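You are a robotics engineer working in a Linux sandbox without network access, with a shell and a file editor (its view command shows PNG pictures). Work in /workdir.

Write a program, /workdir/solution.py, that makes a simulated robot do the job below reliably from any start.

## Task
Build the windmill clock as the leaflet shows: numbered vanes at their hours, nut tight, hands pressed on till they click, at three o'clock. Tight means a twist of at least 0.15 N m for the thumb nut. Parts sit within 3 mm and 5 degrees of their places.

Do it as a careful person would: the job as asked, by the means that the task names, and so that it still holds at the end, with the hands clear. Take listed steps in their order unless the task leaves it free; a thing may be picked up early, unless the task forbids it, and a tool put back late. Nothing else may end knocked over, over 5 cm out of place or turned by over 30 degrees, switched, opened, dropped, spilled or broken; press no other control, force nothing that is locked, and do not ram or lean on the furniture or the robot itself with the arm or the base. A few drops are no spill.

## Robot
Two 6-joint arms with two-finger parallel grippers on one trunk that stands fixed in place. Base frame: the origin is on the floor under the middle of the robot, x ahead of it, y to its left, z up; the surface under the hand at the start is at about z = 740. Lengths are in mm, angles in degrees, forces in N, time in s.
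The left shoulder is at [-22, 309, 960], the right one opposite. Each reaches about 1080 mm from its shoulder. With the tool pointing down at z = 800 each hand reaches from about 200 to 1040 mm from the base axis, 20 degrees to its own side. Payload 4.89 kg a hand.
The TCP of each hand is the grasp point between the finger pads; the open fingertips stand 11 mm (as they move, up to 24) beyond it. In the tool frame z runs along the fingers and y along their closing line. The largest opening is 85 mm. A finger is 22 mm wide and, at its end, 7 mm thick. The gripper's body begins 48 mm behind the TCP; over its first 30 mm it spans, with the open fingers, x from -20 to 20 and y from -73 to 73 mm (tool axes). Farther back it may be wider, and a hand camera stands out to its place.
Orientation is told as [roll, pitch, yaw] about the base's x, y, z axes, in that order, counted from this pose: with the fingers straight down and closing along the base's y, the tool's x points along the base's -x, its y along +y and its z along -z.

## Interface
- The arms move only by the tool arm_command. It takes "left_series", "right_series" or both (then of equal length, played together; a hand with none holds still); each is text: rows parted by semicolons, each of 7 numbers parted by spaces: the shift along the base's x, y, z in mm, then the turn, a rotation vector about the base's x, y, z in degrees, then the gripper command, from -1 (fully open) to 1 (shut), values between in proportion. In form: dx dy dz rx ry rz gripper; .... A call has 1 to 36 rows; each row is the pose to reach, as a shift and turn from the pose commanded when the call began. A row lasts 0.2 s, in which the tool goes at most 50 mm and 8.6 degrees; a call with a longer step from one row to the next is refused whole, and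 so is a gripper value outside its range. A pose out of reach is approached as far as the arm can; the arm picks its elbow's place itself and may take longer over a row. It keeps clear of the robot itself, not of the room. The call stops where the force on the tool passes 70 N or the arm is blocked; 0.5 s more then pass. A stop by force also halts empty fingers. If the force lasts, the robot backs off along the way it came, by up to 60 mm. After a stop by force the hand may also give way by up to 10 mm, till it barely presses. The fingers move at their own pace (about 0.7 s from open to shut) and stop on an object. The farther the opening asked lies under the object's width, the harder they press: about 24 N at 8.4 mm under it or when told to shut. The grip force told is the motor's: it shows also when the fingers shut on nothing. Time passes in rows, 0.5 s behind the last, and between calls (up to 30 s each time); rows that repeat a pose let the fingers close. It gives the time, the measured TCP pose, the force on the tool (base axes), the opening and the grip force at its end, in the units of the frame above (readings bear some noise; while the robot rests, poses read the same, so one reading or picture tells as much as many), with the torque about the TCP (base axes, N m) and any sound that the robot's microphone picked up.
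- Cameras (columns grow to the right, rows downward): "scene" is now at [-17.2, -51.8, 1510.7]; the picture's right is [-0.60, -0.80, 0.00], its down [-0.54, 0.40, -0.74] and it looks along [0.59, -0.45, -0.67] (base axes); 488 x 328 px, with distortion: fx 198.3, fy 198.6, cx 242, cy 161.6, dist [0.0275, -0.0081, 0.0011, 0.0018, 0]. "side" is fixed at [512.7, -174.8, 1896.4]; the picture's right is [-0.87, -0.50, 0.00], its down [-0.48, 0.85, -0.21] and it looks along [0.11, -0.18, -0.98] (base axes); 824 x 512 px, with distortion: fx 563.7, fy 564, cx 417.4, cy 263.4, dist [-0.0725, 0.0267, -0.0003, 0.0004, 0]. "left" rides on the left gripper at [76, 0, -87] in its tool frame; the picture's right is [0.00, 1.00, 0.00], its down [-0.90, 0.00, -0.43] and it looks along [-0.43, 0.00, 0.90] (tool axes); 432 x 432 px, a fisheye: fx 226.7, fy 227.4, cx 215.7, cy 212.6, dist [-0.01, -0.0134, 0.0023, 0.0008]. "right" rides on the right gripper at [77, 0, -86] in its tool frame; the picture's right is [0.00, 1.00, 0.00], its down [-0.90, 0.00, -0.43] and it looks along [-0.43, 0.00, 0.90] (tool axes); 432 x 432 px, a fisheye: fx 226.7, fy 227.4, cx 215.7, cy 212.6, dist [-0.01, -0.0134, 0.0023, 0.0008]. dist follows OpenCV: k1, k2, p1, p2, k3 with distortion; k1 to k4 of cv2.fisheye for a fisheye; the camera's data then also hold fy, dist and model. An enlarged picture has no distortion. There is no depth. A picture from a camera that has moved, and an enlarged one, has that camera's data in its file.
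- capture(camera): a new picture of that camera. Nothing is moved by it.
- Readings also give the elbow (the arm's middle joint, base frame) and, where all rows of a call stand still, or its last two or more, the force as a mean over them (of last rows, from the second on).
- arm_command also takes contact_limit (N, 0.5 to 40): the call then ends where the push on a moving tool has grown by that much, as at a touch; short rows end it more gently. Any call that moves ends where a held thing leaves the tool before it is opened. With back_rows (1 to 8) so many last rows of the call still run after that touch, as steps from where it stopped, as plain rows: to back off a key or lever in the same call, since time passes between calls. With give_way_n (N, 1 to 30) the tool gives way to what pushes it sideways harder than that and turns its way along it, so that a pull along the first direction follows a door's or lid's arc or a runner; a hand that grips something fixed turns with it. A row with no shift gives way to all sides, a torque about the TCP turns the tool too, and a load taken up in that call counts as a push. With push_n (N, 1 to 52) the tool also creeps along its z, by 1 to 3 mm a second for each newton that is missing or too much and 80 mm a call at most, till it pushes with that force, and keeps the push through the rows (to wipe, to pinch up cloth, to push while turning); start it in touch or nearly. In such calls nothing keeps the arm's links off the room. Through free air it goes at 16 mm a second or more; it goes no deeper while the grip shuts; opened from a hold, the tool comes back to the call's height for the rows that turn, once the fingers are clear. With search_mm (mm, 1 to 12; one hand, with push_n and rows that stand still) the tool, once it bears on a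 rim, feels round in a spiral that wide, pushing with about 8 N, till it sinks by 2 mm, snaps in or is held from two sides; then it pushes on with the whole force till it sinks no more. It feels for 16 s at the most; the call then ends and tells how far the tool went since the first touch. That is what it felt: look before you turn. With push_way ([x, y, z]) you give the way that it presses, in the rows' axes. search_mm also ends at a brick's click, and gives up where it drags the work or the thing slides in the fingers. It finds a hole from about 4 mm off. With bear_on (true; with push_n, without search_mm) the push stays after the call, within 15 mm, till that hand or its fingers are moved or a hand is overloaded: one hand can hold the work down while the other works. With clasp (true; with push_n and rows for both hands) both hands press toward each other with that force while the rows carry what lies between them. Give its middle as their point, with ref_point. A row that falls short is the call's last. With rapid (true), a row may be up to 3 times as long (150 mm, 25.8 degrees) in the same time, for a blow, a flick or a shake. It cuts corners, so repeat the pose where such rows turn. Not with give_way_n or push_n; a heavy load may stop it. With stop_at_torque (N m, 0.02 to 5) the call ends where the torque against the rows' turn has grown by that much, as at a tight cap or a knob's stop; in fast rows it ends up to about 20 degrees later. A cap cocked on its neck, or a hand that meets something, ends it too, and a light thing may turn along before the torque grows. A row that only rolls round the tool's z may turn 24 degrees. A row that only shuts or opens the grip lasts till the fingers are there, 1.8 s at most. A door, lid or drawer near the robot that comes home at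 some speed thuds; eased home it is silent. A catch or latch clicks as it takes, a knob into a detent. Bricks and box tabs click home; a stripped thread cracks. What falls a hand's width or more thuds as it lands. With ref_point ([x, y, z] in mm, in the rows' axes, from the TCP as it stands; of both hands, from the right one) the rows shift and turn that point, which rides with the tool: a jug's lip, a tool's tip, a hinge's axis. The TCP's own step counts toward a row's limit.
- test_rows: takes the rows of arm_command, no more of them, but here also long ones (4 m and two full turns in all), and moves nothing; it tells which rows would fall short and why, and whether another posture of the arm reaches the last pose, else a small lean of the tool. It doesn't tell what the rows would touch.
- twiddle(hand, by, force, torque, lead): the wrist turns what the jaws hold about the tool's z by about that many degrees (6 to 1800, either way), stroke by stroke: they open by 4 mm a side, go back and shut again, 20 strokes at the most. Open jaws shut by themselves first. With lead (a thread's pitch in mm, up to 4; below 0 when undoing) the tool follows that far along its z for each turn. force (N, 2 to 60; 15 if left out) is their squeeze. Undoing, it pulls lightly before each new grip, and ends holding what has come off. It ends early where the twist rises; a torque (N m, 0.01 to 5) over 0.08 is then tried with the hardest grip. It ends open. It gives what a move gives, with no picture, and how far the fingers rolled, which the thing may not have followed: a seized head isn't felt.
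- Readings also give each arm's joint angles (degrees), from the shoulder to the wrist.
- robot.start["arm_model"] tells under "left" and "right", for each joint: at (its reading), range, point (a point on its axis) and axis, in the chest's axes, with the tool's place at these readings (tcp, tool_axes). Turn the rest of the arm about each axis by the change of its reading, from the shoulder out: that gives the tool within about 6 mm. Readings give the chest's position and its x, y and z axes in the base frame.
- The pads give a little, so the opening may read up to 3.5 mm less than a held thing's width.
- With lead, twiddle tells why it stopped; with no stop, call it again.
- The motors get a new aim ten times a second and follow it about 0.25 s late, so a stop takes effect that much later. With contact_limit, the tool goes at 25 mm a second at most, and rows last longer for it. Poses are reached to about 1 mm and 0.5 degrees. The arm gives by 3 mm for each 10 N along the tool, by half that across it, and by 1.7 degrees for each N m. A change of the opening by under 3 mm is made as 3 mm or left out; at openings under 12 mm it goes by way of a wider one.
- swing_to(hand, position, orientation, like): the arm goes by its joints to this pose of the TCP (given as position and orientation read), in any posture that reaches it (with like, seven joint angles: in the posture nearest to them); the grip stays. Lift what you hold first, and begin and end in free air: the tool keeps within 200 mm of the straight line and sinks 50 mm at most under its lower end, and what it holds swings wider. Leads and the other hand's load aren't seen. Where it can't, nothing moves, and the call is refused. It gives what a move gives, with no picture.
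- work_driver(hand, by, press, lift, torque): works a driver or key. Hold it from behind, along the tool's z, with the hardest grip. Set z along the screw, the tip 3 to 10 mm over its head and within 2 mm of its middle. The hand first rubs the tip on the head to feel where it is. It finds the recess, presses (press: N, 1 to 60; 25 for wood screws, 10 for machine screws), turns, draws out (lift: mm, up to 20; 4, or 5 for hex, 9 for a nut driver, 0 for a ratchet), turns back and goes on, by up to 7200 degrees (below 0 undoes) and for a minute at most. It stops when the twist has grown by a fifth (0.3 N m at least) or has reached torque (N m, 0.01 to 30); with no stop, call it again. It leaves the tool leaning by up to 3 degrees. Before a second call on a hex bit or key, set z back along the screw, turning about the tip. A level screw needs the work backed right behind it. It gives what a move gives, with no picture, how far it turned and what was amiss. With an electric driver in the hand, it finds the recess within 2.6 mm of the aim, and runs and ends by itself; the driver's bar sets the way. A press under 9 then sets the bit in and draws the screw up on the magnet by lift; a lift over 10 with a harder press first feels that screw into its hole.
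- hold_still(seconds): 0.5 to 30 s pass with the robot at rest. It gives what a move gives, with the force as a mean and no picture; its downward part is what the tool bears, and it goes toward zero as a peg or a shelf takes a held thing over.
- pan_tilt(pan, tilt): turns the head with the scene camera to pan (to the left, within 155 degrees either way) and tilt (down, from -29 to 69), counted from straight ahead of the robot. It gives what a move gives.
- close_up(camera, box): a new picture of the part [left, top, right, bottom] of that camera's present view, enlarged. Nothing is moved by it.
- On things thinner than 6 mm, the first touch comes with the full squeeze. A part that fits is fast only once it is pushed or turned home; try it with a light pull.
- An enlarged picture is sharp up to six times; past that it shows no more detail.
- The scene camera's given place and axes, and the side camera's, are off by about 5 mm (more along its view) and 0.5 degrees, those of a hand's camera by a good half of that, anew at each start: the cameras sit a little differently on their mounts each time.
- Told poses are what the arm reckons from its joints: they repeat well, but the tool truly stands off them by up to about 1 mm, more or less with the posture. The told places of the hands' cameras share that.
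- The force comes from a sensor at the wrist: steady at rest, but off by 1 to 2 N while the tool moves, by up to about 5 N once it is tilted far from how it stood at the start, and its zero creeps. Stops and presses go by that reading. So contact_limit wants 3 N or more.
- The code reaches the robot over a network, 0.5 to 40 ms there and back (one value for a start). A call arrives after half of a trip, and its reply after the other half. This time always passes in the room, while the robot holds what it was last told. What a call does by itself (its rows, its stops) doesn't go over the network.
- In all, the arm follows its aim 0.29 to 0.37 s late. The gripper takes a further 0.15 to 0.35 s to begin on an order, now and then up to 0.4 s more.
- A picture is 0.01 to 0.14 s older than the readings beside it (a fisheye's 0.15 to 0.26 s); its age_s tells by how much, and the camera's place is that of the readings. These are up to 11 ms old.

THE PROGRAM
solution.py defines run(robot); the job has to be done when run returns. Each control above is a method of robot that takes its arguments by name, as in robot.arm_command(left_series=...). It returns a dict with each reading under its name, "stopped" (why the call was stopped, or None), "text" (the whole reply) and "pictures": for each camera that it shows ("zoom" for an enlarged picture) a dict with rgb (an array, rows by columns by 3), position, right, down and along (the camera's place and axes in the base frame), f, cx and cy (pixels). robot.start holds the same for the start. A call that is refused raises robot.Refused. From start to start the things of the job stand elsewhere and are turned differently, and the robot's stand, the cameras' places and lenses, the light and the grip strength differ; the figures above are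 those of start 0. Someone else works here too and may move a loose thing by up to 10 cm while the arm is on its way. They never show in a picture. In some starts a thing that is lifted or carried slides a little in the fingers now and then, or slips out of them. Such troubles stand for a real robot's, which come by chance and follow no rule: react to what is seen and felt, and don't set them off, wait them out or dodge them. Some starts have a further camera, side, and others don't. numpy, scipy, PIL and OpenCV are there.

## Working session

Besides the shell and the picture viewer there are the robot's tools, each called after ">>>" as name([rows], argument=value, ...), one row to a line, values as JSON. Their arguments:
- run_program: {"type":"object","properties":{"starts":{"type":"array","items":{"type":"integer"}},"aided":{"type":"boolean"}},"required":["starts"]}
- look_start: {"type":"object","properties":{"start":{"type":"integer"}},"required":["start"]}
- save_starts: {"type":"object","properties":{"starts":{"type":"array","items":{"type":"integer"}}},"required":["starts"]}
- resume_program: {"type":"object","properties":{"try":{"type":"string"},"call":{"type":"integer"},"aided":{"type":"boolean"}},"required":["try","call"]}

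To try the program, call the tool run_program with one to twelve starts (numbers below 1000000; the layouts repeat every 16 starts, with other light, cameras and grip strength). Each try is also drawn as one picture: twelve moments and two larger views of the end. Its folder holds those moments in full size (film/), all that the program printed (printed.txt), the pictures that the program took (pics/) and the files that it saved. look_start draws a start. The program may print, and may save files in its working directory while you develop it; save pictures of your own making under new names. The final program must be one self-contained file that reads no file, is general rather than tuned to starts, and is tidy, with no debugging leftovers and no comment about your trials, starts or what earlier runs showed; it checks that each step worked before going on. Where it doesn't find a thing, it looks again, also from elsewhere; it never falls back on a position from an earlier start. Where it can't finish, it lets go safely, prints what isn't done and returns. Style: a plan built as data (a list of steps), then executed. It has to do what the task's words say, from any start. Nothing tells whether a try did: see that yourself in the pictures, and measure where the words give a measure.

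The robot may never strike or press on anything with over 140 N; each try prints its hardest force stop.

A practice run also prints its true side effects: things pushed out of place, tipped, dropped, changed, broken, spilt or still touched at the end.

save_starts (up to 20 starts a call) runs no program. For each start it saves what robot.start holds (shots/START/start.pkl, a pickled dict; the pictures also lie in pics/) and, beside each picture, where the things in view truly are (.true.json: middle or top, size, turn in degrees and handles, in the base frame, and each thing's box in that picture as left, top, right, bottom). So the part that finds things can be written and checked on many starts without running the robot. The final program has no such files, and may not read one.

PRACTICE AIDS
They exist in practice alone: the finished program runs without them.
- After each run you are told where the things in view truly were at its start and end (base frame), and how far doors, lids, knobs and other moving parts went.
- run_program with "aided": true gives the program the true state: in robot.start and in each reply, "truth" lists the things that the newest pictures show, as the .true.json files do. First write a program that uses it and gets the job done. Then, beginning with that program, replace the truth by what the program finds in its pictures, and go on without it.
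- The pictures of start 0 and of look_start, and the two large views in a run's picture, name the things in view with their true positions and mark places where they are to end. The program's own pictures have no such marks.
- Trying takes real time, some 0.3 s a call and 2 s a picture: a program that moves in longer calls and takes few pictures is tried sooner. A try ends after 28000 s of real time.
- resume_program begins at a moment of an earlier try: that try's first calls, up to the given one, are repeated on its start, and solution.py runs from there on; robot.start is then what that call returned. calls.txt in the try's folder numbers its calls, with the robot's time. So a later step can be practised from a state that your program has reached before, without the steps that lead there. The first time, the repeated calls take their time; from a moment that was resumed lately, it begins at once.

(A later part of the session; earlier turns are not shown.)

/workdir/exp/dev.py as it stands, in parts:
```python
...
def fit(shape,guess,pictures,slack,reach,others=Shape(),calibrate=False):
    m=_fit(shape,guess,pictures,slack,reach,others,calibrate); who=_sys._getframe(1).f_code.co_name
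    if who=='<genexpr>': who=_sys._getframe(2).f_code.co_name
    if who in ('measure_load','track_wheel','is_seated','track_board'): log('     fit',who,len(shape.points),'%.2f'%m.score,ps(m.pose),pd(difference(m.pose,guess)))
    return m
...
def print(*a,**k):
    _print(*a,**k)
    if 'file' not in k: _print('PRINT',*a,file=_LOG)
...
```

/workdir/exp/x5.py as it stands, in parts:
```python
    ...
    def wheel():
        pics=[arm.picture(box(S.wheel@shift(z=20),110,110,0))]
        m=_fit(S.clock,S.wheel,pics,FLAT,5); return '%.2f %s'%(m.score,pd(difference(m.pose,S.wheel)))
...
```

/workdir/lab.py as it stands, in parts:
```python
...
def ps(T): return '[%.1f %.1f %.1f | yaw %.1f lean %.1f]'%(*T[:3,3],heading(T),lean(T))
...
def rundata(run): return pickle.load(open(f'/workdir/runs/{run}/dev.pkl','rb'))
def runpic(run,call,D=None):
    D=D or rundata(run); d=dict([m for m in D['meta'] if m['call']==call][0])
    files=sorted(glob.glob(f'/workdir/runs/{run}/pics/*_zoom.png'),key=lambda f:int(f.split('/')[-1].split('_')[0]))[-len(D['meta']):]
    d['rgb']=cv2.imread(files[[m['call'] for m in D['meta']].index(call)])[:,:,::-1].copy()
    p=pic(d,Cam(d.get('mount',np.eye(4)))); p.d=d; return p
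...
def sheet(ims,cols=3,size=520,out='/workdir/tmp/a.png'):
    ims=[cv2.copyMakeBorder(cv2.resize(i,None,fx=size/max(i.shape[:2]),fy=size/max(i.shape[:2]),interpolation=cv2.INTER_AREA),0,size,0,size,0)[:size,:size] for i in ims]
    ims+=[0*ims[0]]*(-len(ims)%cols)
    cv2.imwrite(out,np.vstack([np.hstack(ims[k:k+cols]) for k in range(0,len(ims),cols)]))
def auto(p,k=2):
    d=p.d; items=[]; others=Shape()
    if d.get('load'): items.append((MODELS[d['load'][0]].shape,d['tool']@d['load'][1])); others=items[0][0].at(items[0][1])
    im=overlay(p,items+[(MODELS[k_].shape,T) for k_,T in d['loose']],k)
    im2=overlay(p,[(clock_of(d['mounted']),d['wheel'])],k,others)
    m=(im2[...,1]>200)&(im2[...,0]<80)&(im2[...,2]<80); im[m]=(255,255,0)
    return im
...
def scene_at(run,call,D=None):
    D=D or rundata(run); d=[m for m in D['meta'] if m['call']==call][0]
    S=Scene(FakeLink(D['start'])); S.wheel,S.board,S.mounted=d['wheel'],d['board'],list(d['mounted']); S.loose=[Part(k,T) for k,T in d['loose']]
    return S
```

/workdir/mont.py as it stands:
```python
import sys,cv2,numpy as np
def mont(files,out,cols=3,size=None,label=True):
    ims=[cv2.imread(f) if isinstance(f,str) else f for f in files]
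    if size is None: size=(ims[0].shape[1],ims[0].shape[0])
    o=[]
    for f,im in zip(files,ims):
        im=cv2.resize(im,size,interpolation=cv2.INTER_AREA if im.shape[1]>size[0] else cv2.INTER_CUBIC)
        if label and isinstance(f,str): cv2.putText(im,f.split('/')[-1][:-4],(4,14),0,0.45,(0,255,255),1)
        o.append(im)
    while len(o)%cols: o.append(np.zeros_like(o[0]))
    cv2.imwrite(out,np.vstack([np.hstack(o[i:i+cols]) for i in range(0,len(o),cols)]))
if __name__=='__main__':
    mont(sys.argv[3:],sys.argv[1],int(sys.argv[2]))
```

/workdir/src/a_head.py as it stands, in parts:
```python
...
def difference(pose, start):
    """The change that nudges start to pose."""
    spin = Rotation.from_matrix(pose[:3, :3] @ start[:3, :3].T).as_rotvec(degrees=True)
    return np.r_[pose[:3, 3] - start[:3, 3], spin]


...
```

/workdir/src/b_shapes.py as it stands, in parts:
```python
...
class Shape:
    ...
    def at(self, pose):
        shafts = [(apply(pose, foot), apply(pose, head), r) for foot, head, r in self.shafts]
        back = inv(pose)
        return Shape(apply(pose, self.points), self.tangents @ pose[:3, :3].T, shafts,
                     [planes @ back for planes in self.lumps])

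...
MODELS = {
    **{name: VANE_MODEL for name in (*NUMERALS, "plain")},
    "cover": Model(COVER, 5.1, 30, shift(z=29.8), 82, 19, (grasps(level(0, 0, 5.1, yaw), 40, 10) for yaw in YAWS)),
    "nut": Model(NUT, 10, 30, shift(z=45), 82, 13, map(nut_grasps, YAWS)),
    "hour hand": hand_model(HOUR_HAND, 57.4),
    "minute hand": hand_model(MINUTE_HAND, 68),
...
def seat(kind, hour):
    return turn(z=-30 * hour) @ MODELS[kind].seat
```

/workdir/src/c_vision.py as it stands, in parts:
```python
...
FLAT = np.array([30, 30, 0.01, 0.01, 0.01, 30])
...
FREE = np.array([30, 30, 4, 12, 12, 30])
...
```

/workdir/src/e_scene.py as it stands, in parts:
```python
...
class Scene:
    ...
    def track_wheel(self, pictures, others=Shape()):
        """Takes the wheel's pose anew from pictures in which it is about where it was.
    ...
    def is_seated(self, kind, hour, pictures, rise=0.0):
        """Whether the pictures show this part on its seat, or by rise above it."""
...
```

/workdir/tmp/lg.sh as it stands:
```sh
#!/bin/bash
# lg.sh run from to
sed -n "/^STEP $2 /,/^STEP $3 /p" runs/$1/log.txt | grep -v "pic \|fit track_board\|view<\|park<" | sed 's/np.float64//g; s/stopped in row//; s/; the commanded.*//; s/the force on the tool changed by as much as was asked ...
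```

```bash
cd /workdir; cat > tmp/x.py <<'E'
from lab import *
run='048_start191'; D=rundata(run)
calls=[m['call'] for m in D['meta'] if m['tag'].startswith('look_at_seat')]
print(calls)
ims=[]
for c in calls[:6]:
    p=runpic(run,c,D); S=scene_at(run,c,D)
    kind,hour=('III',3) if c<78 else ('VI',6)
    part=[q for q in S.loose if q.kind==kind][-1]
    S.track_wheel([p],part.model.shape.at(part.pose))
    model=MODELS[kind]; place=S.wheel@seat(kind,hour)
    print(c,'wheel',ps(S.wheel),'place',ps(place),S.is_seated(kind,hour,[p]))
    for slack in (FLAT,FREE):
        m=fit(model.shape,place,[p],slack,3); print('   %.2f'%m.score,ps(m.pose),difference(m.pose,place).round(1))
    ims.append(auto(p,2))
sheet(ims,3,640)
E
python3 < tmp/x.py
```

```text
[78, 102, 124, 147, 170, 195, 224, 248]
78 wheel [807.6 -14.4 747.8 | yaw -0.2 lean 0.0] place [715.6 -14.0 767.8 | yaw 179.8 lean 0.0] False
   0.09 [717.0 -23.9 767.8 | yaw -168.0 lean 0.0] [ 1.4 -9.9 -0.  -0.   0.  12.2]
   0.10 [718.7 -24.0 767.2 | yaw -174.8 lean 8.7] [ 3.1 -9.9 -0.7 -7.3 -4.6  5.1]
102 wheel [808.0 -16.9 747.8 | yaw 0.8 lean 0.0] place [716.0 -18.1 767.8 | yaw -179.2 lean 0.0] False
   0.62 [715.9 -17.1 767.8 | yaw -179.6 lean 0.0] [-0.1  1.   0.  -0.  -0.  -0.4]
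   0.93 [715.2 -17.1 770.1 | yaw -179.7 lean 0.5] [-0.8  1.1  2.3  0.5  0.1 -0.4]
124 wheel [807.2 -16.6 747.9 | yaw 0.0 lean 0.0] place [715.2 -16.6 767.9 | yaw -180.0 lean 0.0] False
   0.79 [714.3 -16.3 767.9 | yaw 180.0 lean 0.0] [-0.9  0.3  0.   0.   0.  -0. ]
   0.95 [714.7 -16.3 770.1 | yaw 180.0 lean 0.2] [-0.5  0.3  2.2  0.2  0.  -0. ]
147 wheel [806.9 -16.6 747.9 | yaw 0.0 lean 0.0] place [714.9 -16.6 767.9 | yaw -180.0 lean 0.0] False
   0.76 [714.0 -16.4 767.9 | yaw -179.9 lean 0.0] [-0.9  0.3  0.   0.   0.   0.1]
   0.94 [714.4 -16.4 770.4 | yaw -179.9 lean 0.1] [-0.5  0.2  2.5  0.  -0.1  0.1]
170 wheel [806.8 -16.9 747.9 | yaw -0.0 lean 0.0] place [714.8 -16.8 767.9 | yaw 180.0 lean 0.0] False
   0.76 [714.0 -16.5 767.9 | yaw -179.9 lean 0.0] [-0.8  0.3  0.   0.   0.   0.1]
   0.94 [714.4 -16.5 770.4 | yaw -179.9 lean 0.1] [-0.4  0.3  2.5 -0.1 -0.1  0.1]
195 wheel [808.2 -17.0 747.9 | yaw 1.0 lean 0.0] place [716.3 -18.6 767.9 | yaw -179.0 lean 0.0] False
   0.61 [716.2 -17.4 767.9 | yaw -179.7 lean 0.0] [-0.   1.2  0.  -0.  -0.  -0.7]
   0.94 [715.4 -17.3 770.4 | yaw -179.7 lean 0.9] [-0.8  1.3  2.5  0.9  0.1 -0.7]
```

```bash
cd /workdir; grep "== calibrate" runs/048_*/log.txt runs/047_*/log.txt | cut -c1-150; tmp/lg.sh 048_start191 0 2 200 | grep -v "fit track_wheel" | cut -c1-260 | head -50
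```

```text
runs/048_start169/log.txt:  == calibrate ('[835.8 34.2 748.9 | yaw 0.0 lean 0.0]', '(2.3 -0.4 -3.7 -0.1 0.1 0.1)') cpu 4.1
runs/048_start169/log.txt:  == calibrate ('[835.2 36.4 748.3 | yaw 0.2 lean 0.0]', '(0.7 -0.5 -4.8 -0.4 -0.0 -0.2)') cpu 4.1
runs/048_start176/log.txt:  == calibrate ('[650.3 -457.9 749.7 | yaw -45.2 lean 0.0]', '(-3.0 2.5 0.6 0.1 -0.1 -0.1)') cpu 4.0
runs/048_start176/log.txt:  == calibrate ('[651.0 -460.7 747.2 | yaw -44.9 lean 0.0]', '(-2.4 -0.1 -5.1 -0.2 0.1 -0.0)') cpu 8.4
runs/048_start177/log.txt:  == calibrate ('[836.0 -15.2 749.8 | yaw -0.4 lean 0.0]', '(1.4 -0.0 2.0 0.2 -0.2 0.6)') cpu 4.0
runs/048_start177/log.txt:  == calibrate ('[835.0 -14.4 748.9 | yaw -0.2 lean 0.0]', '(-2.1 -2.8 -0.8 0.1 -0.3 0.4)') cpu 3.8
runs/048_start178/log.txt:  == calibrate ('[785.1 35.8 749.8 | yaw 0.0 lean 0.0]', '(-3.2 0.7 -3.3 -0.3 0.3 -0.2)') cpu 4.0
runs/048_start178/log.txt:  == calibrate ('[784.9 34.6 749.6 | yaw 0.0 lean 0.0]', '(-0.1 -0.2 0.8 -0.1 -0.3 -0.0)') cpu 3.7
runs/048_start180/log.txt:  == calibrate ('[784.0 35.0 749.2 | yaw -0.0 lean 0.0]', '(-2.6 1.6 5.3 -0.0 0.2 -0.2)') cpu 4.2
runs/048_start180/log.txt:  == calibrate ('[785.1 34.4 749.6 | yaw -0.3 lean 0.0]', '(2.3 -0.1 -0.9 0.0 -0.1 0.0)') cpu 3.4
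runs/048_start182/log.txt:  == calibrate ('[834.0 -14.8 749.8 | yaw 0.2 lean 0.0]', '(0.7 -1.3 0.6 0.0 0.2 0.1)') cpu 4.1
runs/048_start182/log.txt:  == calibrate ('[836.0 -15.8 748.9 | yaw -0.1 lean 0.0]', '(0.7 0.8 -0.8 0.2 -0.0 -0.1)') cpu 4.0
runs/048_start184/log.txt:  == calibrate ('[834.7 -13.6 748.4 | yaw -0.1 lean 0.0]', '(0.4 -1.8 -0.7 -0.0 -0.0 0.3)') cpu 4.0
runs/048_start184/log.txt:  == calibrate ('[834.6 -14.9 748.8 | yaw -0.3 lean 0.0]', '(2.0 -0.7 1.4 0.5 -0.4 0.1)') cpu 3.8
runs/048_start185/log.txt:  == calibrate ('[834.4 35.5 748.9 | yaw -0.1 lean 0.0]', '(1.3 1.3 1.3 0.2 -0.4 0.4)') cpu 4.1
runs/048_start185/log.txt:  == calibrate ('[834.5 35.0 749.5 | yaw 0.3 lean 0.0]', '(1.7 1.6 2.7 0.1 -0.1 -0.4)') cpu 4.0
runs/048_start187/log.txt:  == calibrate ('[785.6 -14.2 749.4 | yaw -0.2 lean 0.0]', '(2.0 0.3 4.2 0.3 -0.2 0.5)') cpu 4.0
runs/048_start187/log.txt:  == calibrate ('[784.8 -14.8 749.8 | yaw -0.2 lean 0.0]', '(-0.2 -1.3 -1.0 0.2 -0.1 0.4)') cpu 3.8
runs/048_start188/log.txt:  == calibrate ('[783.7 33.6 751.0 | yaw -0.1 lean 0.0]', '(-1.8 5.2 0.0 0.0 -0.2 0.3)') cpu 4.2
runs/048_start188/log.txt:  == calibrate ('[785.9 35.1 749.9 | yaw -0.3 lean 0.0]', '(3.4 2.5 -3.9 0.3 -0.3 0.1)') cpu 3.4
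runs/048_start190/log.txt:  == calibrate ('[885.4 -15.8 749.7 | yaw 0.2 lean 0.0]', '(-0.2 1.6 1.9 -0.1 0.0 -0.3)') cpu 4.0
runs/048_start190/log.txt:  == calibrate ('[885.4 -15.4 748.5 | yaw -0.1 lean 0.0]', '(-0.7 0.6 0.5 0.0 0.3 -0.3)') cpu 4.1
runs/048_start191/log.txt:  == calibrate ('[835.1 -16.6 750.3 | yaw -0.3 lean 0.0]', '(1.1 -1.7 1.0 -0.0 -0.3 -0.0)') cpu 4.2
runs/048_start191/log.txt:  == calibrate ('[835.0 -14.6 747.8 | yaw -0.1 lean 0.0]', '(-0.7 1.2 4.7 -0.2 -0.0 0.0)') cpu 3.6
runs/047_start160/log.txt:  == calibrate ('[650.0 -459.6 749.6 | yaw -44.9 lean 0.0]', '(-2.3 1.1 1.6 -0.1 0.2 0.3)') cpu 4.0
runs/047_start160/log.txt:  == calibrate ('[650.8 -459.8 748.2 | yaw -45.3 lean 0.0]', '(2.0 -0.9 -5.3 -0.0 -0.0 -0.0)') cpu 7.8
runs/047_start162/log.txt:  == calibrate ('[785.0 35.4 748.8 | yaw 0.2 lean 0.0]', '(1.1 -0.0 4.5 -0.2 0.3 0.1)') cpu 3.9
runs/047_start162/log.txt:  == calibrate ('[785.5 35.3 749.8 | yaw 0.1 lean 0.0]', '(-0.5 -0.7 6.9 -0.1 0.1 -0.1)') cpu 4.3
runs/047_start163/log.txt:  == calibrate ('[835.3 -14.1 749.6 | yaw -0.2 lean 0.0]', '(-1.6 0.4 -1.2 0.0 0.1 -0.0)') cpu 4.0
runs/047_start163/log.txt:  == calibrate ('[834.3 -15.4 749.0 | yaw 0.2 lean 0.0]', '(-0.2 -0.8 -3.0 -0.0 -0.1 0.1)') cpu 4.3
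runs/047_start164/log.txt:  == calibrate ('[785.1 36.3 748.8 | yaw 0.3 lean 0.0]', '(-0.9 2.5 -0.7 -0.2 0.1 -0.4)') cpu 4.0
runs/047_start164/log.txt:  == calibrate ('[784.3 36.0 749.3 | yaw 0.0 lean 0.0]', '(2.2 -0.7 4.8 -0.3 -0.4 -0.1)') cpu 4.0
runs/047_start165/log.txt:  == calibrate ('[834.8 35.8 750.0 | yaw -0.0 lean 0.0]', '(-1.4 0.7 1.0 -0.1 -0.2 0.1)') cpu 3.8
runs/047_start165/log.txt:  == calibrate ('[834.7 34.7 749.0 | yaw 0.1 lean 0.0]', '(-0.8 1.4 3.0 -0.1 0.1 0.2)') cpu 4.2
runs/047_start166/log.txt:  == calibrate ('[834.1 -15.5 749.8 | yaw 0.1 lean 0.0]', '(2.0 -2.0 -1.6 -0.1 -0.5 0.0)') cpu 4.2
runs/047_start166/log.txt:  == calibrate ('[835.4 -16.0 748.7 | yaw 0.1 lean 0.0]', '(1.8 -3.3 -0.1 0.2 0.2 -0.4)') cpu 4.1
runs/047_start167/log.txt:  == calibrate ('[835.9 -14.1 750.0 | yaw -0.2 lean 0.0]', '(1.7 -0.4 0.8 0.2 -0.3 0.2)') cpu 4.0
runs/047_start167/log.txt:  == calibrate ('[834.7 -15.1 749.9 | yaw 0.0 lean 0.0]', '(0.8 -1.9 3.1 0.0 -0.2 -0.1)') cpu 4.1
runs/047_start169/log.txt:  == calibrate ('[835.8 34.2 748.9 | yaw -0.1 lean 0.0]', '(2.5 -0.4 -3.7 -0.1 0.0 0.1)') cpu 3.9
runs/047_start169/log.txt:  == calibrate ('[835.1 36.3 748.7 | yaw 0.1 lean 0.0]', '(0.6 0.1 -5.2 -0.3 -0.0 -0.2)') cpu 4.0
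runs/047_start170/log.txt:  == calibrate ('[650.4 -459.0 749.2 | yaw -45.2 lean 0.0]', '(0.3 -2.6 -0.6 -0.1 0.3 -0.1)') cpu 4.1
runs/047_start173/log.txt:  == calibrate ('[884.2 34.8 750.6 | yaw -0.0 lean 0.0]', '(0.4 2.0 -4.3 -0.2 0.3 -0.1)') cpu 4.0
runs/047_start173/log.txt:  == calibrate ('[884.9 34.1 749.2 | yaw -0.1 lean 0.0]', '(-1.9 -0.2 1.9 -0.1 0.0 0.2)') cpu 4.3
runs/047_start175/log.txt:  == calibrate ('[835.1 -16.2 749.0 | yaw -0.2 lean 0.0]', '(3.0 -1.5 -4.4 -0.3 -0.3 0.4)') cpu 4.1
runs/047_start175/log.txt:  == calibrate ('[835.9 -15.2 750.1 | yaw 0.1 lean 0.0]', '(4.4 -1.1 -0.3 -0.3 -0.0 -0.1)') cpu 4.2
runs/047_start186/log.txt:  == calibrate ('[652.0 -458.4 749.6 | yaw -45.0 lean 0.0]', '(-0.7 -0.3 -6.2 0.1 0.0 0.0)') cpu 4.2
STEP 0 look round call 0
  == find_wheel [835.4 -17.6 749.0 | yaw -0.2 lean 0.0]
  == calibrate ('[835.1 -16.6 750.3 | yaw -0.3 lean 0.0]', '(1.1 -1.7 1.0 -0.0 -0.3 -0.0)')
  == survey ((0, -330, 0), [('VI', '[750.0 -297.5 750.3 | yaw 179.8 lean 0.0]', (0.96)), ('plain', '[749.8 -363.7 750.3 | yaw -0.3 lean 0.0]', (0.94)), ('nut', '[799.2 -464.7 750.3 | yaw -1.9 lean 0.0
  == find_wheel [833.2 -18.4 750.3 | yaw -0.0 lean 0.0]
  == calibrate ('[835.0 -14.6 747.8 | yaw -0.1 lean 0.0]', '(-0.7 1.2 4.7 -0.2 -0.0 0.0)')
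  == survey ((0, 330, 0), [('IX', '[750.0 332.2 747.8 | yaw -0.1 lean 0.0]', (0.98)), ('VI', '[750.0 -297.5 750.3 | yaw 179.8 lean 0.0]', (0.96)), ('plain', '[749.8 -363.7 750.3 | yaw -0.3 lean 0.0]',
STEP 1 draw frame near call 54
  == handle ('left', '[-109.7 0.0 30.0 | yaw 90.0 lean 0.0]', '[807.0 -14.1 747.8 | yaw -0.1 lean 0.0]')
#55 t103/225 arm_ l slide_frame<draw_frame_near  (725.4 -14.5 812.6) (-0.1 0.0 -90.0) w 34.4 F (0.2 0.4 0.1) Mz 0.01  
#56 t105/227 arm_ l slide_frame<draw_frame_near {'contact_limit': 7} (725.6 -14.6 778.2) (-0.1 0.0 -90.0) w 34.4 F (0.2 0.3 0.2) Mz 0.02  
#57 t106/229 arm_ l set_opening<slide_frame  (725.4 -14.6 778.2) (-0.1 0.0 -90.0) w 16.4 F (-0.3 0.2 0.4) Mz 0.03  
#58 t109/234 arm_ l slide_frame<draw_frame_near {'contact_limit': 20} (697.2 -13.9 778.5) (-0.1 0.0 -90.0) w 16.4 F (0.8 0.8 0.1) Mz 0.02  
#59 t110/236 arm_ l set_opening<slide_frame  (697.1 -13.9 778.5) (-0.1 0.0 -90.0) w 34.0 F (0.6 0.3 0.1) Mz 0.0  
#60 t111/237 arm_ l slide_frame<draw_frame_near  (697.6 -13.7 813.1) (-0.1 0.0 -90.0) w 34.0 F (0.1 -0.2 -0.5) Mz -0.01  
  == find_wheel [807.2 -13.8 747.8 | yaw -0.1 lean 0.0]
STEP 2 set vane (III at 3) call 63
```

View /workdir/tmp/a.png

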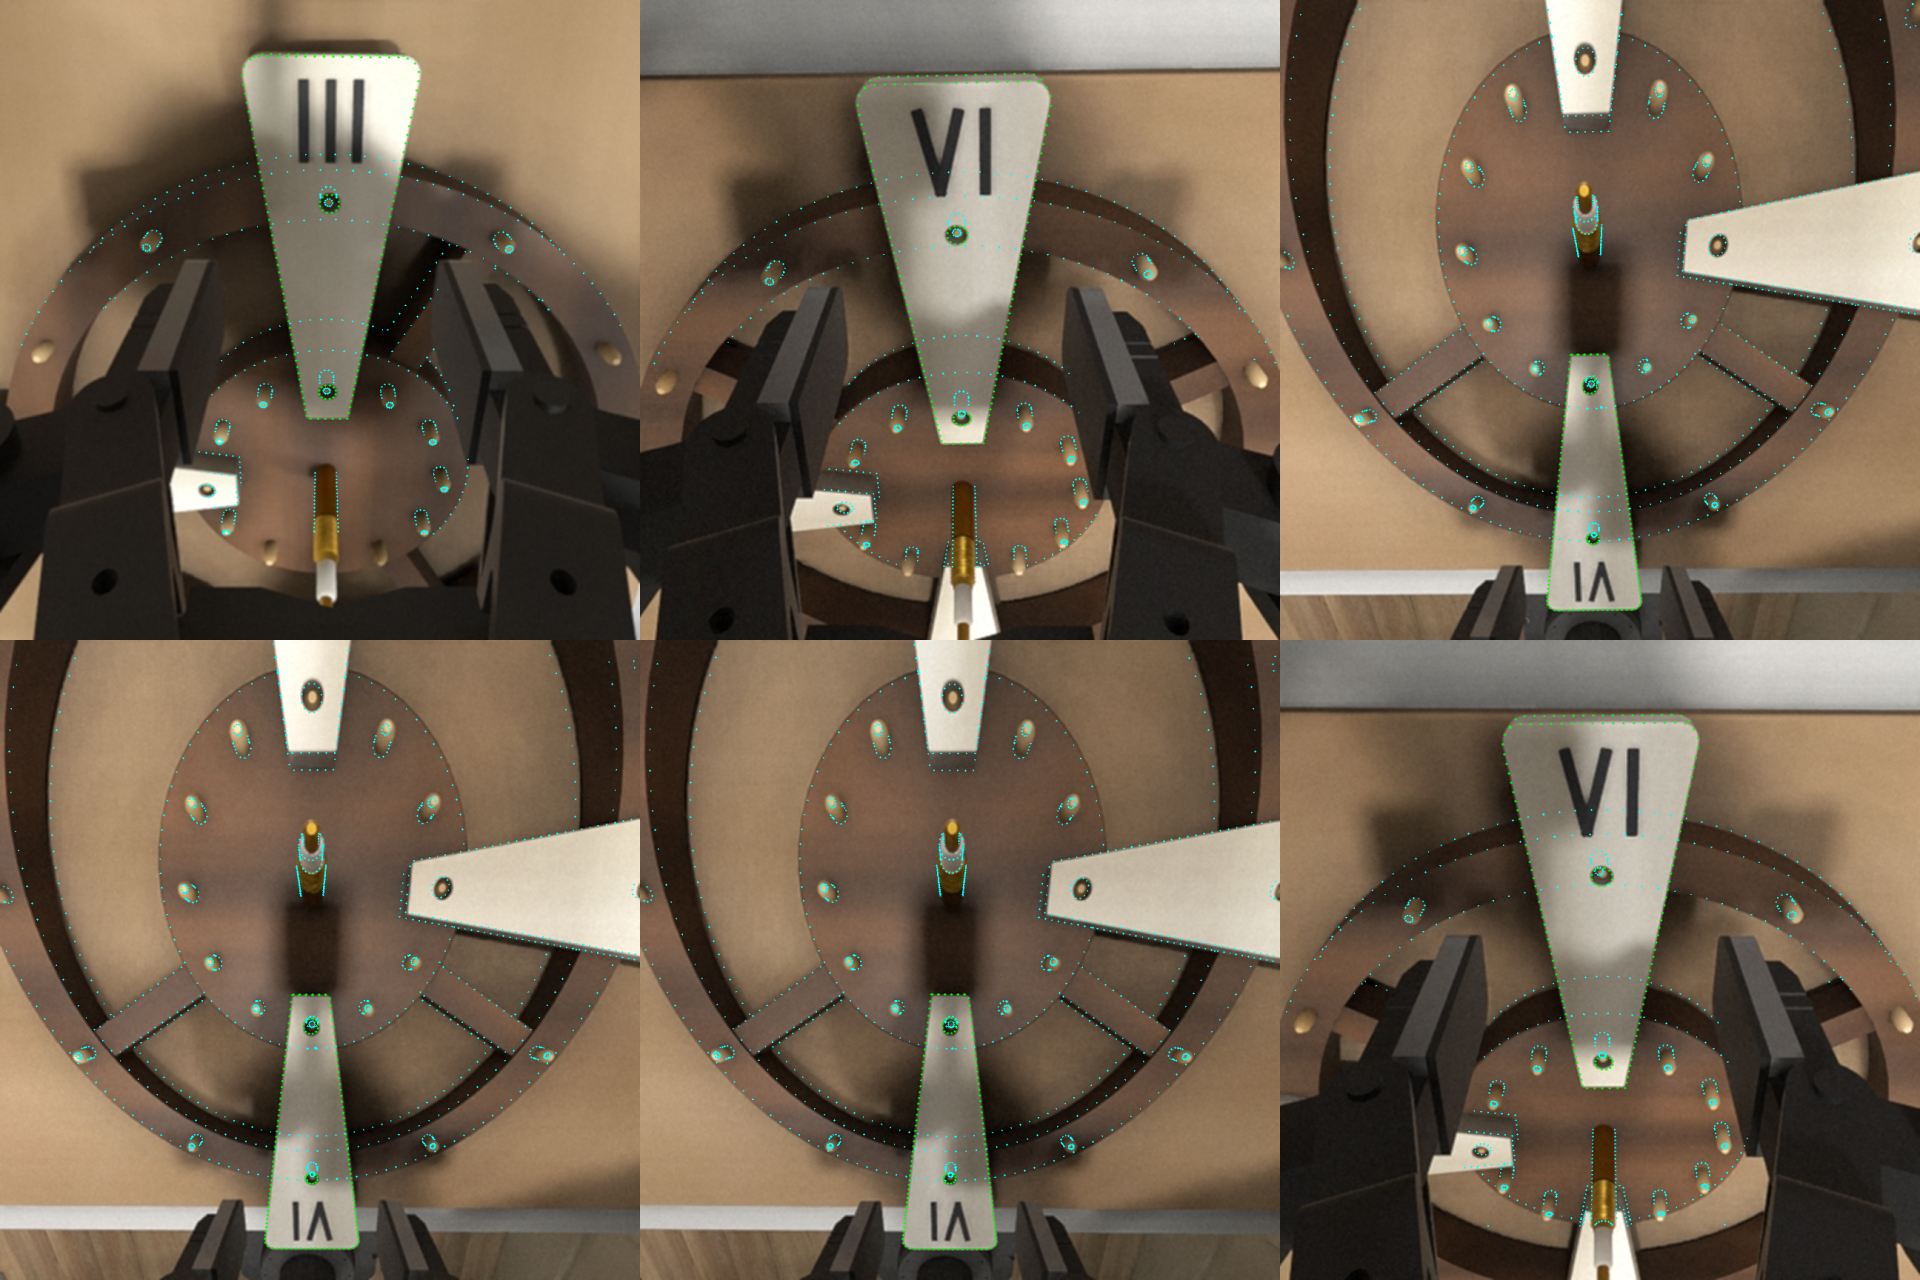

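```bash
cd /workdir; cat src/d_arm.py; tmp/lg.sh 048_start176 17 18 170 | grep -v "fit track" | tail -42
```

```text
# ---------------------------------------------------------------- arms

Posture = namedtuple("Posture", "spare roll bearing forearm")


class Arm:
    """One arm: its reach, its straight moves, its gripper and its camera."""

    WRIST_LIMIT = 166.0    # the last joint is kept this near the middle of its range
    SPARE_REACH = 9.0
    FOLDED = 180.0         # the forearm's end comes no nearer to the shoulder
    LOWEST_WRIST = TABLE + 120

    def __init__(self, link, side):
        self.link, self.side = link, side
        model = link.robot.start["arm_model"][side]
        joints = np.array(model["point"]) + link.reading["chest position"]
        across = np.array(model["axis"][1])
        flat = joints - np.outer(joints @ across, across)
        self.base = joints[0]
        self.offset = np.dot(joints[6] - joints[0], across)
        self.length = norm(flat[3] - flat[1]) + norm(flat[4] - flat[3])
        self.knuckle = norm((flat[6] - flat[5])[:2])
        self.hand_length = model["point"][5][2] - model["tcp"][2]
        self.aim = self.pose
        self.opening = FULL_OPENING
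        self.camera = Camera(link.robot, side)
        self.lens = inv(self.pose) @ told_place(self.camera.native)
        self.calibrated = False

    def read(self, name):
        return self.link.reading[f"{self.side}_{name}"]

    @property
    def pose(self):
        spin = Rotation.from_euler("xyz", self.read("orientation"), degrees=True).as_matrix()
        return rigid(spin, self.read("position")) @ DOWN

    @property
    def width(self):
        return self.read("width")

    def posture(self, poses):
        """For tool poses: the reach to spare, the hand's roll, the arm's bearing and the forearm's end."""
        along, camera_side = poses[..., :3, 2], poses[..., :3, 0]
        wrist = poses[..., :3, 3] - self.hand_length * along - self.base
        radius = np.maximum(norm(wrist[..., :2], axis=-1), abs(self.offset) + 1)
        bearing = np.arctan2(wrist[..., 1], wrist[..., 0]) - np.arcsin(self.offset / radius)
        across = np.stack([-np.sin(bearing), np.cos(bearing), 0 * bearing], -1)
        outward = unit(np.cross(along, across))
        knuckle = wrist - self.knuckle * outward - self.offset * across
        stretch = norm(knuckle, axis=-1)
        roll = np.arctan2((np.cross(outward, camera_side) * along).sum(-1),
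                          -(outward * camera_side).sum(-1))
        height = np.minimum(wrist[..., 2], knuckle[..., 2]) + self.base[2]
        spare = np.min([self.length - stretch, stretch - self.FOLDED, height - self.LOWEST_WRIST], axis=0)
        return Posture(spare, np.degrees(roll), np.degrees(bearing), knuckle + self.base)

    def reaches(self, poses, spare=SPARE_REACH, wrist=WRIST_LIMIT):
        posture = self.posture(poses)
        return (posture.spare >= spare) & (abs(posture.roll) <= wrist)

    def line(self, start, end, step=45.0):
        """Poses from start to end, a row apart; the wrist turns the way that its range allows."""
        def split(pose):
            axis = np.cross([0, 0, -1], pose[:3, 2])
            tilt, posture = unit(axis) * lean(pose), self.posture(pose)
            return tilt, heading(turn(*-tilt) @ pose @ DOWN), posture.roll + posture.bearing

        (tilt0, yaw0, round0), (tilt1, yaw1, round1) = split(start), split(end)
        spin = round1 - round0 + wrapped(yaw1 - yaw0 - (round1 - round0))
        travel = end[:3, 3] - start[:3, 3]
        count = 1 + int(max(norm(travel) / step, np.hypot(spin, norm(tilt1 - tilt0)) / 7.8))
        return [shift(*(start[:3, 3] + s * travel)) @ turn(*(tilt0 + s * (tilt1 - tilt0)))
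                @ turn(z=yaw0 + s * spin) @ DOWN for s in np.arange(1, count + 1) / count]

    def follow(self, poses, **options):
        """Goes through the poses, one a row. Returns why it stopped early, or None."""
        poses = list(poses) + [poses[-1]]
        command = 1 - 2 * np.clip(self.opening / FULL_OPENING, 0, 1)
        while poses:
            rows = [difference(pose, self.aim) for pose in poses[:36]]
            rows = list(itertools.takewhile(lambda row: norm(row[3:]) < 150, rows))
            text = "; ".join(" ".join(f"{v:.3f}" for v in (*row, command)) for row in rows)
            stopped = self.link.call("arm_command", **{f"{self.side}_series": text}, **options)
            done, poses = poses[:len(rows)], poses[len(rows):]
            if stopped:
                passed = [nudged(start, s * difference(end, start))
                          for start, end in zip([self.aim] + done, done) for s in np.linspace(0, 1, 17)]
                nearest = min(passed, key=lambda pose: norm(difference(pose, self.pose)))
                self.aim = nearest if "row's line" in stopped else self.pose
                return stopped
            off = difference(self.pose, done[-1])
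            fell_short = norm(off[:3]) > 6 + 0.7 * norm(self.read("wrist_force")) or norm(off[3:]) > 3
            self.aim = self.pose if fell_short else done[-1]
            if fell_short and poses:
                return "the arm fell short"
        return None

    def move(self, *targets, step=45.0, **options):
        poses = [self.aim]
        for target in targets:
            if abs(difference(target, poses[-1])).max() > 0.05:
                poses += self.line(poses[-1], target, step)
        return self.follow(poses[1:] or poses, **options)

    def within_reach(self, pose):
        """The pose, drawn toward the arm's base or pushed away from it as far as needed."""
        stretch = norm(self.posture(pose).forearm - self.base)
        excess = stretch - stretch.clip(self.FOLDED, self.length - self.SPARE_REACH / 2)
        return shift(*unit((self.base - pose[:3, 3]) * (1, 1, 0)) * 1.2 * excess) @ pose

    def way(self, start, end, step=45.0):
        """Poses along a line from start to end, which bends where it would leave the arm's reach."""
        return [self.within_reach(pose) for pose in [start] + self.line(start, end, step)]

    def travel(self, pose, height):
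        """Up to this height at least, across and down to the pose."""
        height = max(height, min(self.aim[2, 3], pose[2, 3]))
        above = [self.within_reach(shift(z=max(height - p[2, 3], 0)) @ p) for p in (self.aim, pose)]
        if self.move(*self.way(*above), pose):
            raise Trouble(f"the {self.side} arm met something on its way")

    def set_opening(self, opening):
        self.opening = opening
        command = 1 - 2 * np.clip(opening / FULL_OPENING, 0, 1)
        self.link.call("arm_command", **{f"{self.side}_series": f"0 0 0 0 0 0 {command:.3f}"})

    def picture(self, points=None):
        if self.link.last != "hold_still":
            self.link.call("hold_still", seconds=0.5)
            if norm(difference(self.pose, self.aim)[:3]) > 1.5 + 0.55 * norm(self.read("wrist_force")):
                self.aim = self.pose       # at rest and unloaded, the tool stands where it is aimed
        return self.camera.picture(self.pose @ self.lens, points, gripper(round(self.width)).at(self.pose))


class Link:
    """The robot's controls, with the newest readings and what has been heard."""

    def __init__(self, robot):
        self.robot, self.reading, self.last, self.heard = robot, robot.start, None, ""

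    @property
    def clicked(self):
        return "snap" in self.heard or "click" in self.heard

    def call(self, control, **arguments):
        try:
            self.reading = getattr(self.robot, control)(**arguments)
        except self.robot.Refused as refusal:
            raise Trouble(f"{control} was refused: {refusal}") from None
        self.last = control
        self.heard += f" {self.reading.get('heard') or ''}"
        return self.reading["stopped"]
STEP 17 tighten nut (nut at 12) call 730
#731 t1047/3397 arm_ r tighten_nut<perform  (653.0 -458.8 848.3) (0.0 -0.1 138.4) w 38.4 F (0.1 -0.6 -0.2) Mz 0.01  
#732 t1048/3398 arm_ r wring<tighten_nut  (652.8 -457.6 818.7) (0.0 -0.1 138.4) w 38.4 F (0.2 -0.3 0.0) Mz 0.0  
#733 t1049/3401 arm_ r set_opening<wring  (652.4 -457.9 818.7) (0.1 -0.1 138.4) w 26.9 F (-0.6 -0.8 0.0) Mz 0.02  
#734 t1051/3405 arm_ r wring<tighten_nut  (652.4 -457.9 818.7) (0.0 0.0 138.4) w 26.9 F (-2.6 -0.2 9.1) Mz 0.05  
#735 t1055/3432 arm_ r run_down<wring {'stop_at_torque': 0.15} (653.1 -458.4 817.7) (-0.2 -0.3 -7.4) w 26.9 F (1.2 -0.1 8.8) Mz 0.06  
#736 t1062/3518 arm_ r run_down<wring {'stop_at_torque': 0.15} (652.9 -458.3 817.6) (0.0 0.0 -153.6) w 25.9 F (-2.6 -0.7 10.3) Mz 0.1  
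#737 t1063/3532 arm_ r run_down<wring {'stop_at_torque': 0.15} (652.9 -458.3 817.6) (0.0 0.1 -161.5) w 25.9 F (-3.2 -0.3 11.2) Mz 0.09  
#738 t1064/3538 arm_ r wring<tighten_nut  (652.9 -458.3 817.7) (0.0 0.1 -161.6) w 25.9 F (-0.2 -0.8 -0.3) Mz 0.07  
#739 t1065/3543 arm_ r set_opening<wring  (652.9 -458.3 817.7) (0.0 0.1 -161.6) w 38.4 F (-0.3 -0.7 -0.4) Mz 0.03  
#740 t1070/3547 arm_ r wring<tighten_nut  (653.0 -458.4 818.0) (0.3 0.0 -15.5) w 38.4 F (-0.3 -0.6 -0.8) Mz 0.03  
#741 t1074/3551 arm_ r wring<tighten_nut  (652.8 -458.6 818.5) (0.0 -0.1 130.8) w 38.4 F (-0.1 -0.5 -0.6) Mz 0.04  
#742 t1075/3552 arm_ r wring<tighten_nut  (652.8 -458.6 818.5) (0.0 -0.1 138.5) w 38.4 F (-0.3 -0.5 -0.2) Mz 0.02  
#743 t1077/3556 arm_ r set_opening<wring  (652.9 -458.6 818.6) (0.0 -0.1 138.5) w 25.9 F (-0.2 -0.2 -0.3) Mz 0.02  
#744 t1078/3560 arm_ r wring<tighten_nut  (652.9 -458.6 818.6) (0.0 -0.1 138.6) w 25.9 F (-2.5 0.1 9.0) Mz 0.03  
#745 t1080/3570 arm_ r run_down<wring {'stop_at_torque': 0.15} (652.9 -458.6 818.1) (-0.1 0.0 111.1) w 25.9 F (0.5 -0.9 -0.1) Mz -0.16  STOP  5 (right hand): the torque g
#746 t1081/3574 arm_ r wring<tighten_nut  (652.9 -458.8 819.9) (-0.1 0.0 111.7) w 25.9 F (-0.5 -0.2 -6.7) Mz 0.01  
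#747 t1083/3577 arm_ r set_opening<wring  (652.9 -458.8 820.2) (-0.1 0.0 111.7) w 38.4 F (-0.2 -0.8 -2.3) Mz 0.03  
#748 t1084/3578 arm_ r wring<tighten_nut  (652.8 -458.1 818.6) (-0.1 0.0 139.2) w 38.4 F (-0.6 -0.4 -0.4) Mz 0.04  
#749 t1086/3582 arm_ r set_opening<wring  (652.7 -458.3 818.8) (0.0 0.0 139.2) w 26.4 F (-1.1 -0.7 -0.2) Mz 0.07  
#750 t1087/3586 arm_ r wring<tighten_nut  (652.7 -458.3 818.7) (-0.1 0.1 139.3) w 26.4 F (-3.8 -0.2 11.2) Mz 0.09  
#751 t1088/3590 arm_ r nip_up<wring  (652.7 -458.3 818.6) (0.0 0.2 136.6) w 26.4 F (-3.5 -0.8 11.0) Mz 0.21  
#752 t1089/3595 arm_ r nip_up<wring  (652.8 -458.3 818.3) (0.0 0.3 133.6) w 26.4 F (-3.0 -0.5 10.6) Mz 0.21  
#753 t1090/3600 arm_ r nip_up<wring  (652.8 -458.3 818.3) (0.0 0.4 130.3) w 26.4 F (-2.0 -0.2 8.1) Mz 0.26  
#754 t1091/3603 arm_ r nip_up<wring  (652.9 -458.2 817.9) (0.0 0.4 127.5) w 26.4 F (-2.3 -1.0 8.4) Mz 0.25  
#755 t1092/3609 arm_ r nip_up<wring  (653.0 -458.4 817.6) (-0.1 0.2 124.4) w 26.9 F (0.9 -0.8 8.1) Mz 0.28  
#756 t1093/3617 arm_ r nip_up<wring  (653.1 -458.5 817.6) (-0.1 0.3 121.9) w 26.9 F (1.4 -0.6 8.1) Mz 0.3  
#757 t1094/3627 arm_ r nip_up<wring  (653.0 -458.3 817.6) (0.0 0.0 118.4) w 26.9 F (0.0 -0.4 8.3) Mz 0.25  
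#758 t1095/3636 arm_ r nip_up<wring  (653.0 -458.5 817.6) (-0.1 0.4 115.4) w 26.9 F (0.6 -3.0 8.2) Mz 0.22  
#759 t1096/3645 arm_ r nip_up<wring  (653.0 -458.4 817.6) (-0.1 0.3 112.1) w 26.9 F (0.5 -2.6 8.3) Mz 0.15  
#760 t1097/3656 arm_ r nip_up<wring  (653.2 -458.9 817.8) (-0.2 0.4 109.2) w 26.9 F (1.6 -3.5 8.2) Mz 0.15  
#761 t1098/3666 arm_ r nip_up<wring  (653.1 -458.6 817.8) (-0.1 0.2 106.3) w 26.4 F (0.1 -2.7 8.1) Mz 0.05  
#762 t1100/3678 arm_ r nip_up<wring  (653.1 -458.6 817.9) (-0.1 0.5 103.3) w 26.4 F (1.1 -2.5 7.6) Mz 0.13  
#763 t1101/3687 arm_ r nip_up<wring  (653.1 -458.8 817.9) (-0.2 0.2 100.6) w 25.9 F (1.3 -3.5 7.3) Mz 0.25  
#764 t1102/3697 arm_ r nip_up<wring  (653.1 -458.9 817.9) (-0.1 0.4 97.5) w 26.4 F (1.0 -3.4 8.2) Mz 0.34  
  == nip_up 0.26
#765 t1103/3705 arm_ r wring<tighten_nut  (652.0 -458.1 817.9) (-0.1 0.3 97.1) w 26.4 F (1.1 -2.0 -0.7) Mz 0.09  
#766 t1104/3708 arm_ r set_opening<wring  (651.9 -458.4 819.1) (-0.1 0.3 97.1) w 38.4 F (-0.2 -0.8 -0.7) Mz 0.02  
#767 t1105/3709 arm_ r tighten_nut<perform  (652.5 -458.2 853.5) (-0.1 0.3 97.1) w 38.4 F (-0.1 -0.6 -0.4) Mz 0.03  
#768 t1106/3711 hold r look_at_seat<tighten_nut {'seconds': 0.5} (652.5 -458.1 853.4) (-0.1 0.3 97.1) w 38.4 F (-0.1 -0.3 -0.4) Mz 0.02  
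PRINT The nut is tight: it bore 0.26 N m.
STEP 18 press hand (hour hand at 3) call 769
```

```bash
cd /workdir; for s in 169 177 190; do echo == $s; grep -v "pic \|fit " runs/048_start$s/log.txt | grep -B5 -A3 "held up" | cut -c1-330; done
```

```text
== 169
#182 t289/477 arm_ l take<bring  (940.0 470.9 795.3) (-0.1 0.1 44.8) w 55.6 F (-1.2 0.0 -0.1) Mz 0.01  
#183 t291/478 arm_ l take<bring {'contact_limit': 7} (940.3 470.9 771.9) (-0.1 0.1 44.8) w 55.6 F (0.1 0.5 0.3) Mz 0.02  
#184 t293/483 arm_ l set_opening<take  (940.3 470.8 772.3) (-0.2 0.1 44.8) w 39.7 F (-0.1 0.2 0.5) Mz 0.0  
#185 t296/487 arm_ l carry<bring  (802.9 248.3 808.6) (0.2 0.0 1.6) w 26.7 F (-0.2 0.4 -0.2) Mz 0.0  STOP stopped in row 12 (left hand): the held thing left the tool; the commanded pose is now the measured one
#186 t299/491 arm_ l park<carry  (439.8 356.6 1029.8) (0.0 -0.2 0.2) w 0.0 F (-0.3 -0.5 -0.4) Mz 0.0  
PRINT set vane (plain at 7): the plain was held up on its way
#187 t301/493 arm_ l set_opening<let_go  (439.9 356.5 1029.7) (0.1 -0.1 0.2) w 48.3 F (-0.5 -0.3 -0.4) Mz -0.01  
#188 t302/494 arm_ l let_go<free_hand  (439.7 357.1 1074.9) (0.1 -0.1 0.2) w 48.3 F (-0.6 -0.4 0.1) Mz 0.0  
#189 t305/496 arm_ l view<find_wheel  (832.7 36.0 957.8) (0.1 0.0 0.2) w 48.3 F (-0.7 -0.3 0.2) Mz 0.01  
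== 177
#271 t440/749 arm_ l take<bring  (878.1 428.8 797.7) (0.0 5.9 22.8) w 56.5 F (-0.3 0.0 0.3) Mz 0.01  
#272 t441/750 arm_ l take<bring {'contact_limit': 7} (875.7 427.8 773.3) (0.0 5.9 22.8) w 56.5 F (-0.8 0.5 0.4) Mz 0.04  
#273 t443/755 arm_ l set_opening<take  (875.8 427.8 773.4) (0.0 5.9 22.8) w 39.6 F (-0.7 0.6 0.3) Mz 0.04  
#274 t445/759 arm_ l carry<bring  (881.2 339.1 796.2) (-1.8 2.8 -17.1) w 25.6 F (-0.6 0.3 0.6) Mz 0.0  STOP stopped in row 7 (left hand): the held thing left the tool; the commanded pose is now the measured one
#275 t449/763 arm_ l park<carry  (440.1 357.2 1029.1) (-0.1 0.0 0.0) w 0.0 F (-0.3 0.2 0.3) Mz 0.01  
PRINT set vane (plain at 11): the plain was held up on its way
#276 t450/764 arm_ l set_opening<let_go  (440.2 356.9 1029.7) (-0.1 0.1 0.0) w 49.3 F (-0.4 0.3 0.3) Mz 0.01  
#277 t452/766 arm_ l let_go<free_hand  (439.7 356.8 1075.1) (-0.1 0.1 0.0) w 49.3 F (-0.5 0.3 -0.1) Mz -0.01  
#278 t455/770 arm_ l view<find_wheel  (833.8 8.3 958.6) (0.0 0.1 39.7) w 49.3 F (-0.4 0.4 0.2) Mz 0.0  
== 190
#217 t359/607 arm_ l take<bring  (970.3 331.2 797.1) (0.0 -5.9 0.1) w 56.3 F (-0.3 0.3 -0.3) Mz 0.01  
#218 t361/608 arm_ l take<bring {'contact_limit': 7} (972.5 331.4 773.5) (0.0 -5.9 0.1) w 56.3 F (-0.5 0.3 0.3) Mz 0.0  
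#219 t363/613 arm_ l set_opening<take  (972.6 331.4 773.7) (0.0 -5.9 0.1) w 39.5 F (-0.3 0.4 0.1) Mz 0.0  
#220 t365/616 arm_ l carry<bring  (896.9 244.1 802.1) (-0.6 -3.6 41.6) w 28.3 F (-0.2 -0.4 -0.4) Mz 0.0  STOP stopped in row 7 (left hand): the held thing left the tool; the commanded pose is now the measured one
#221 t369/621 arm_ l park<carry  (439.7 356.8 1029.0) (0.0 0.1 0.1) w 0.0 F (-0.2 -0.1 0.1) Mz -0.01  
PRINT set vane (plain at 8): the plain was held up on its way
#222 t370/622 arm_ l set_opening<let_go  (439.6 356.7 1029.2) (0.0 0.1 0.1) w 48.4 F (-0.1 -0.3 -0.3) Mz -0.01  
#223 t372/623 arm_ l let_go<free_hand  (439.9 356.8 1075.7) (0.0 0.1 0.1) w 48.4 F (-0.9 0.2 -0.3) Mz -0.01  
#224 t375/626 arm_ l view<find_wheel  (832.5 8.9 959.1) (0.1 0.2 39.9) w 47.9 F (-0.4 0.2 -1.0) Mz 0.01  
```

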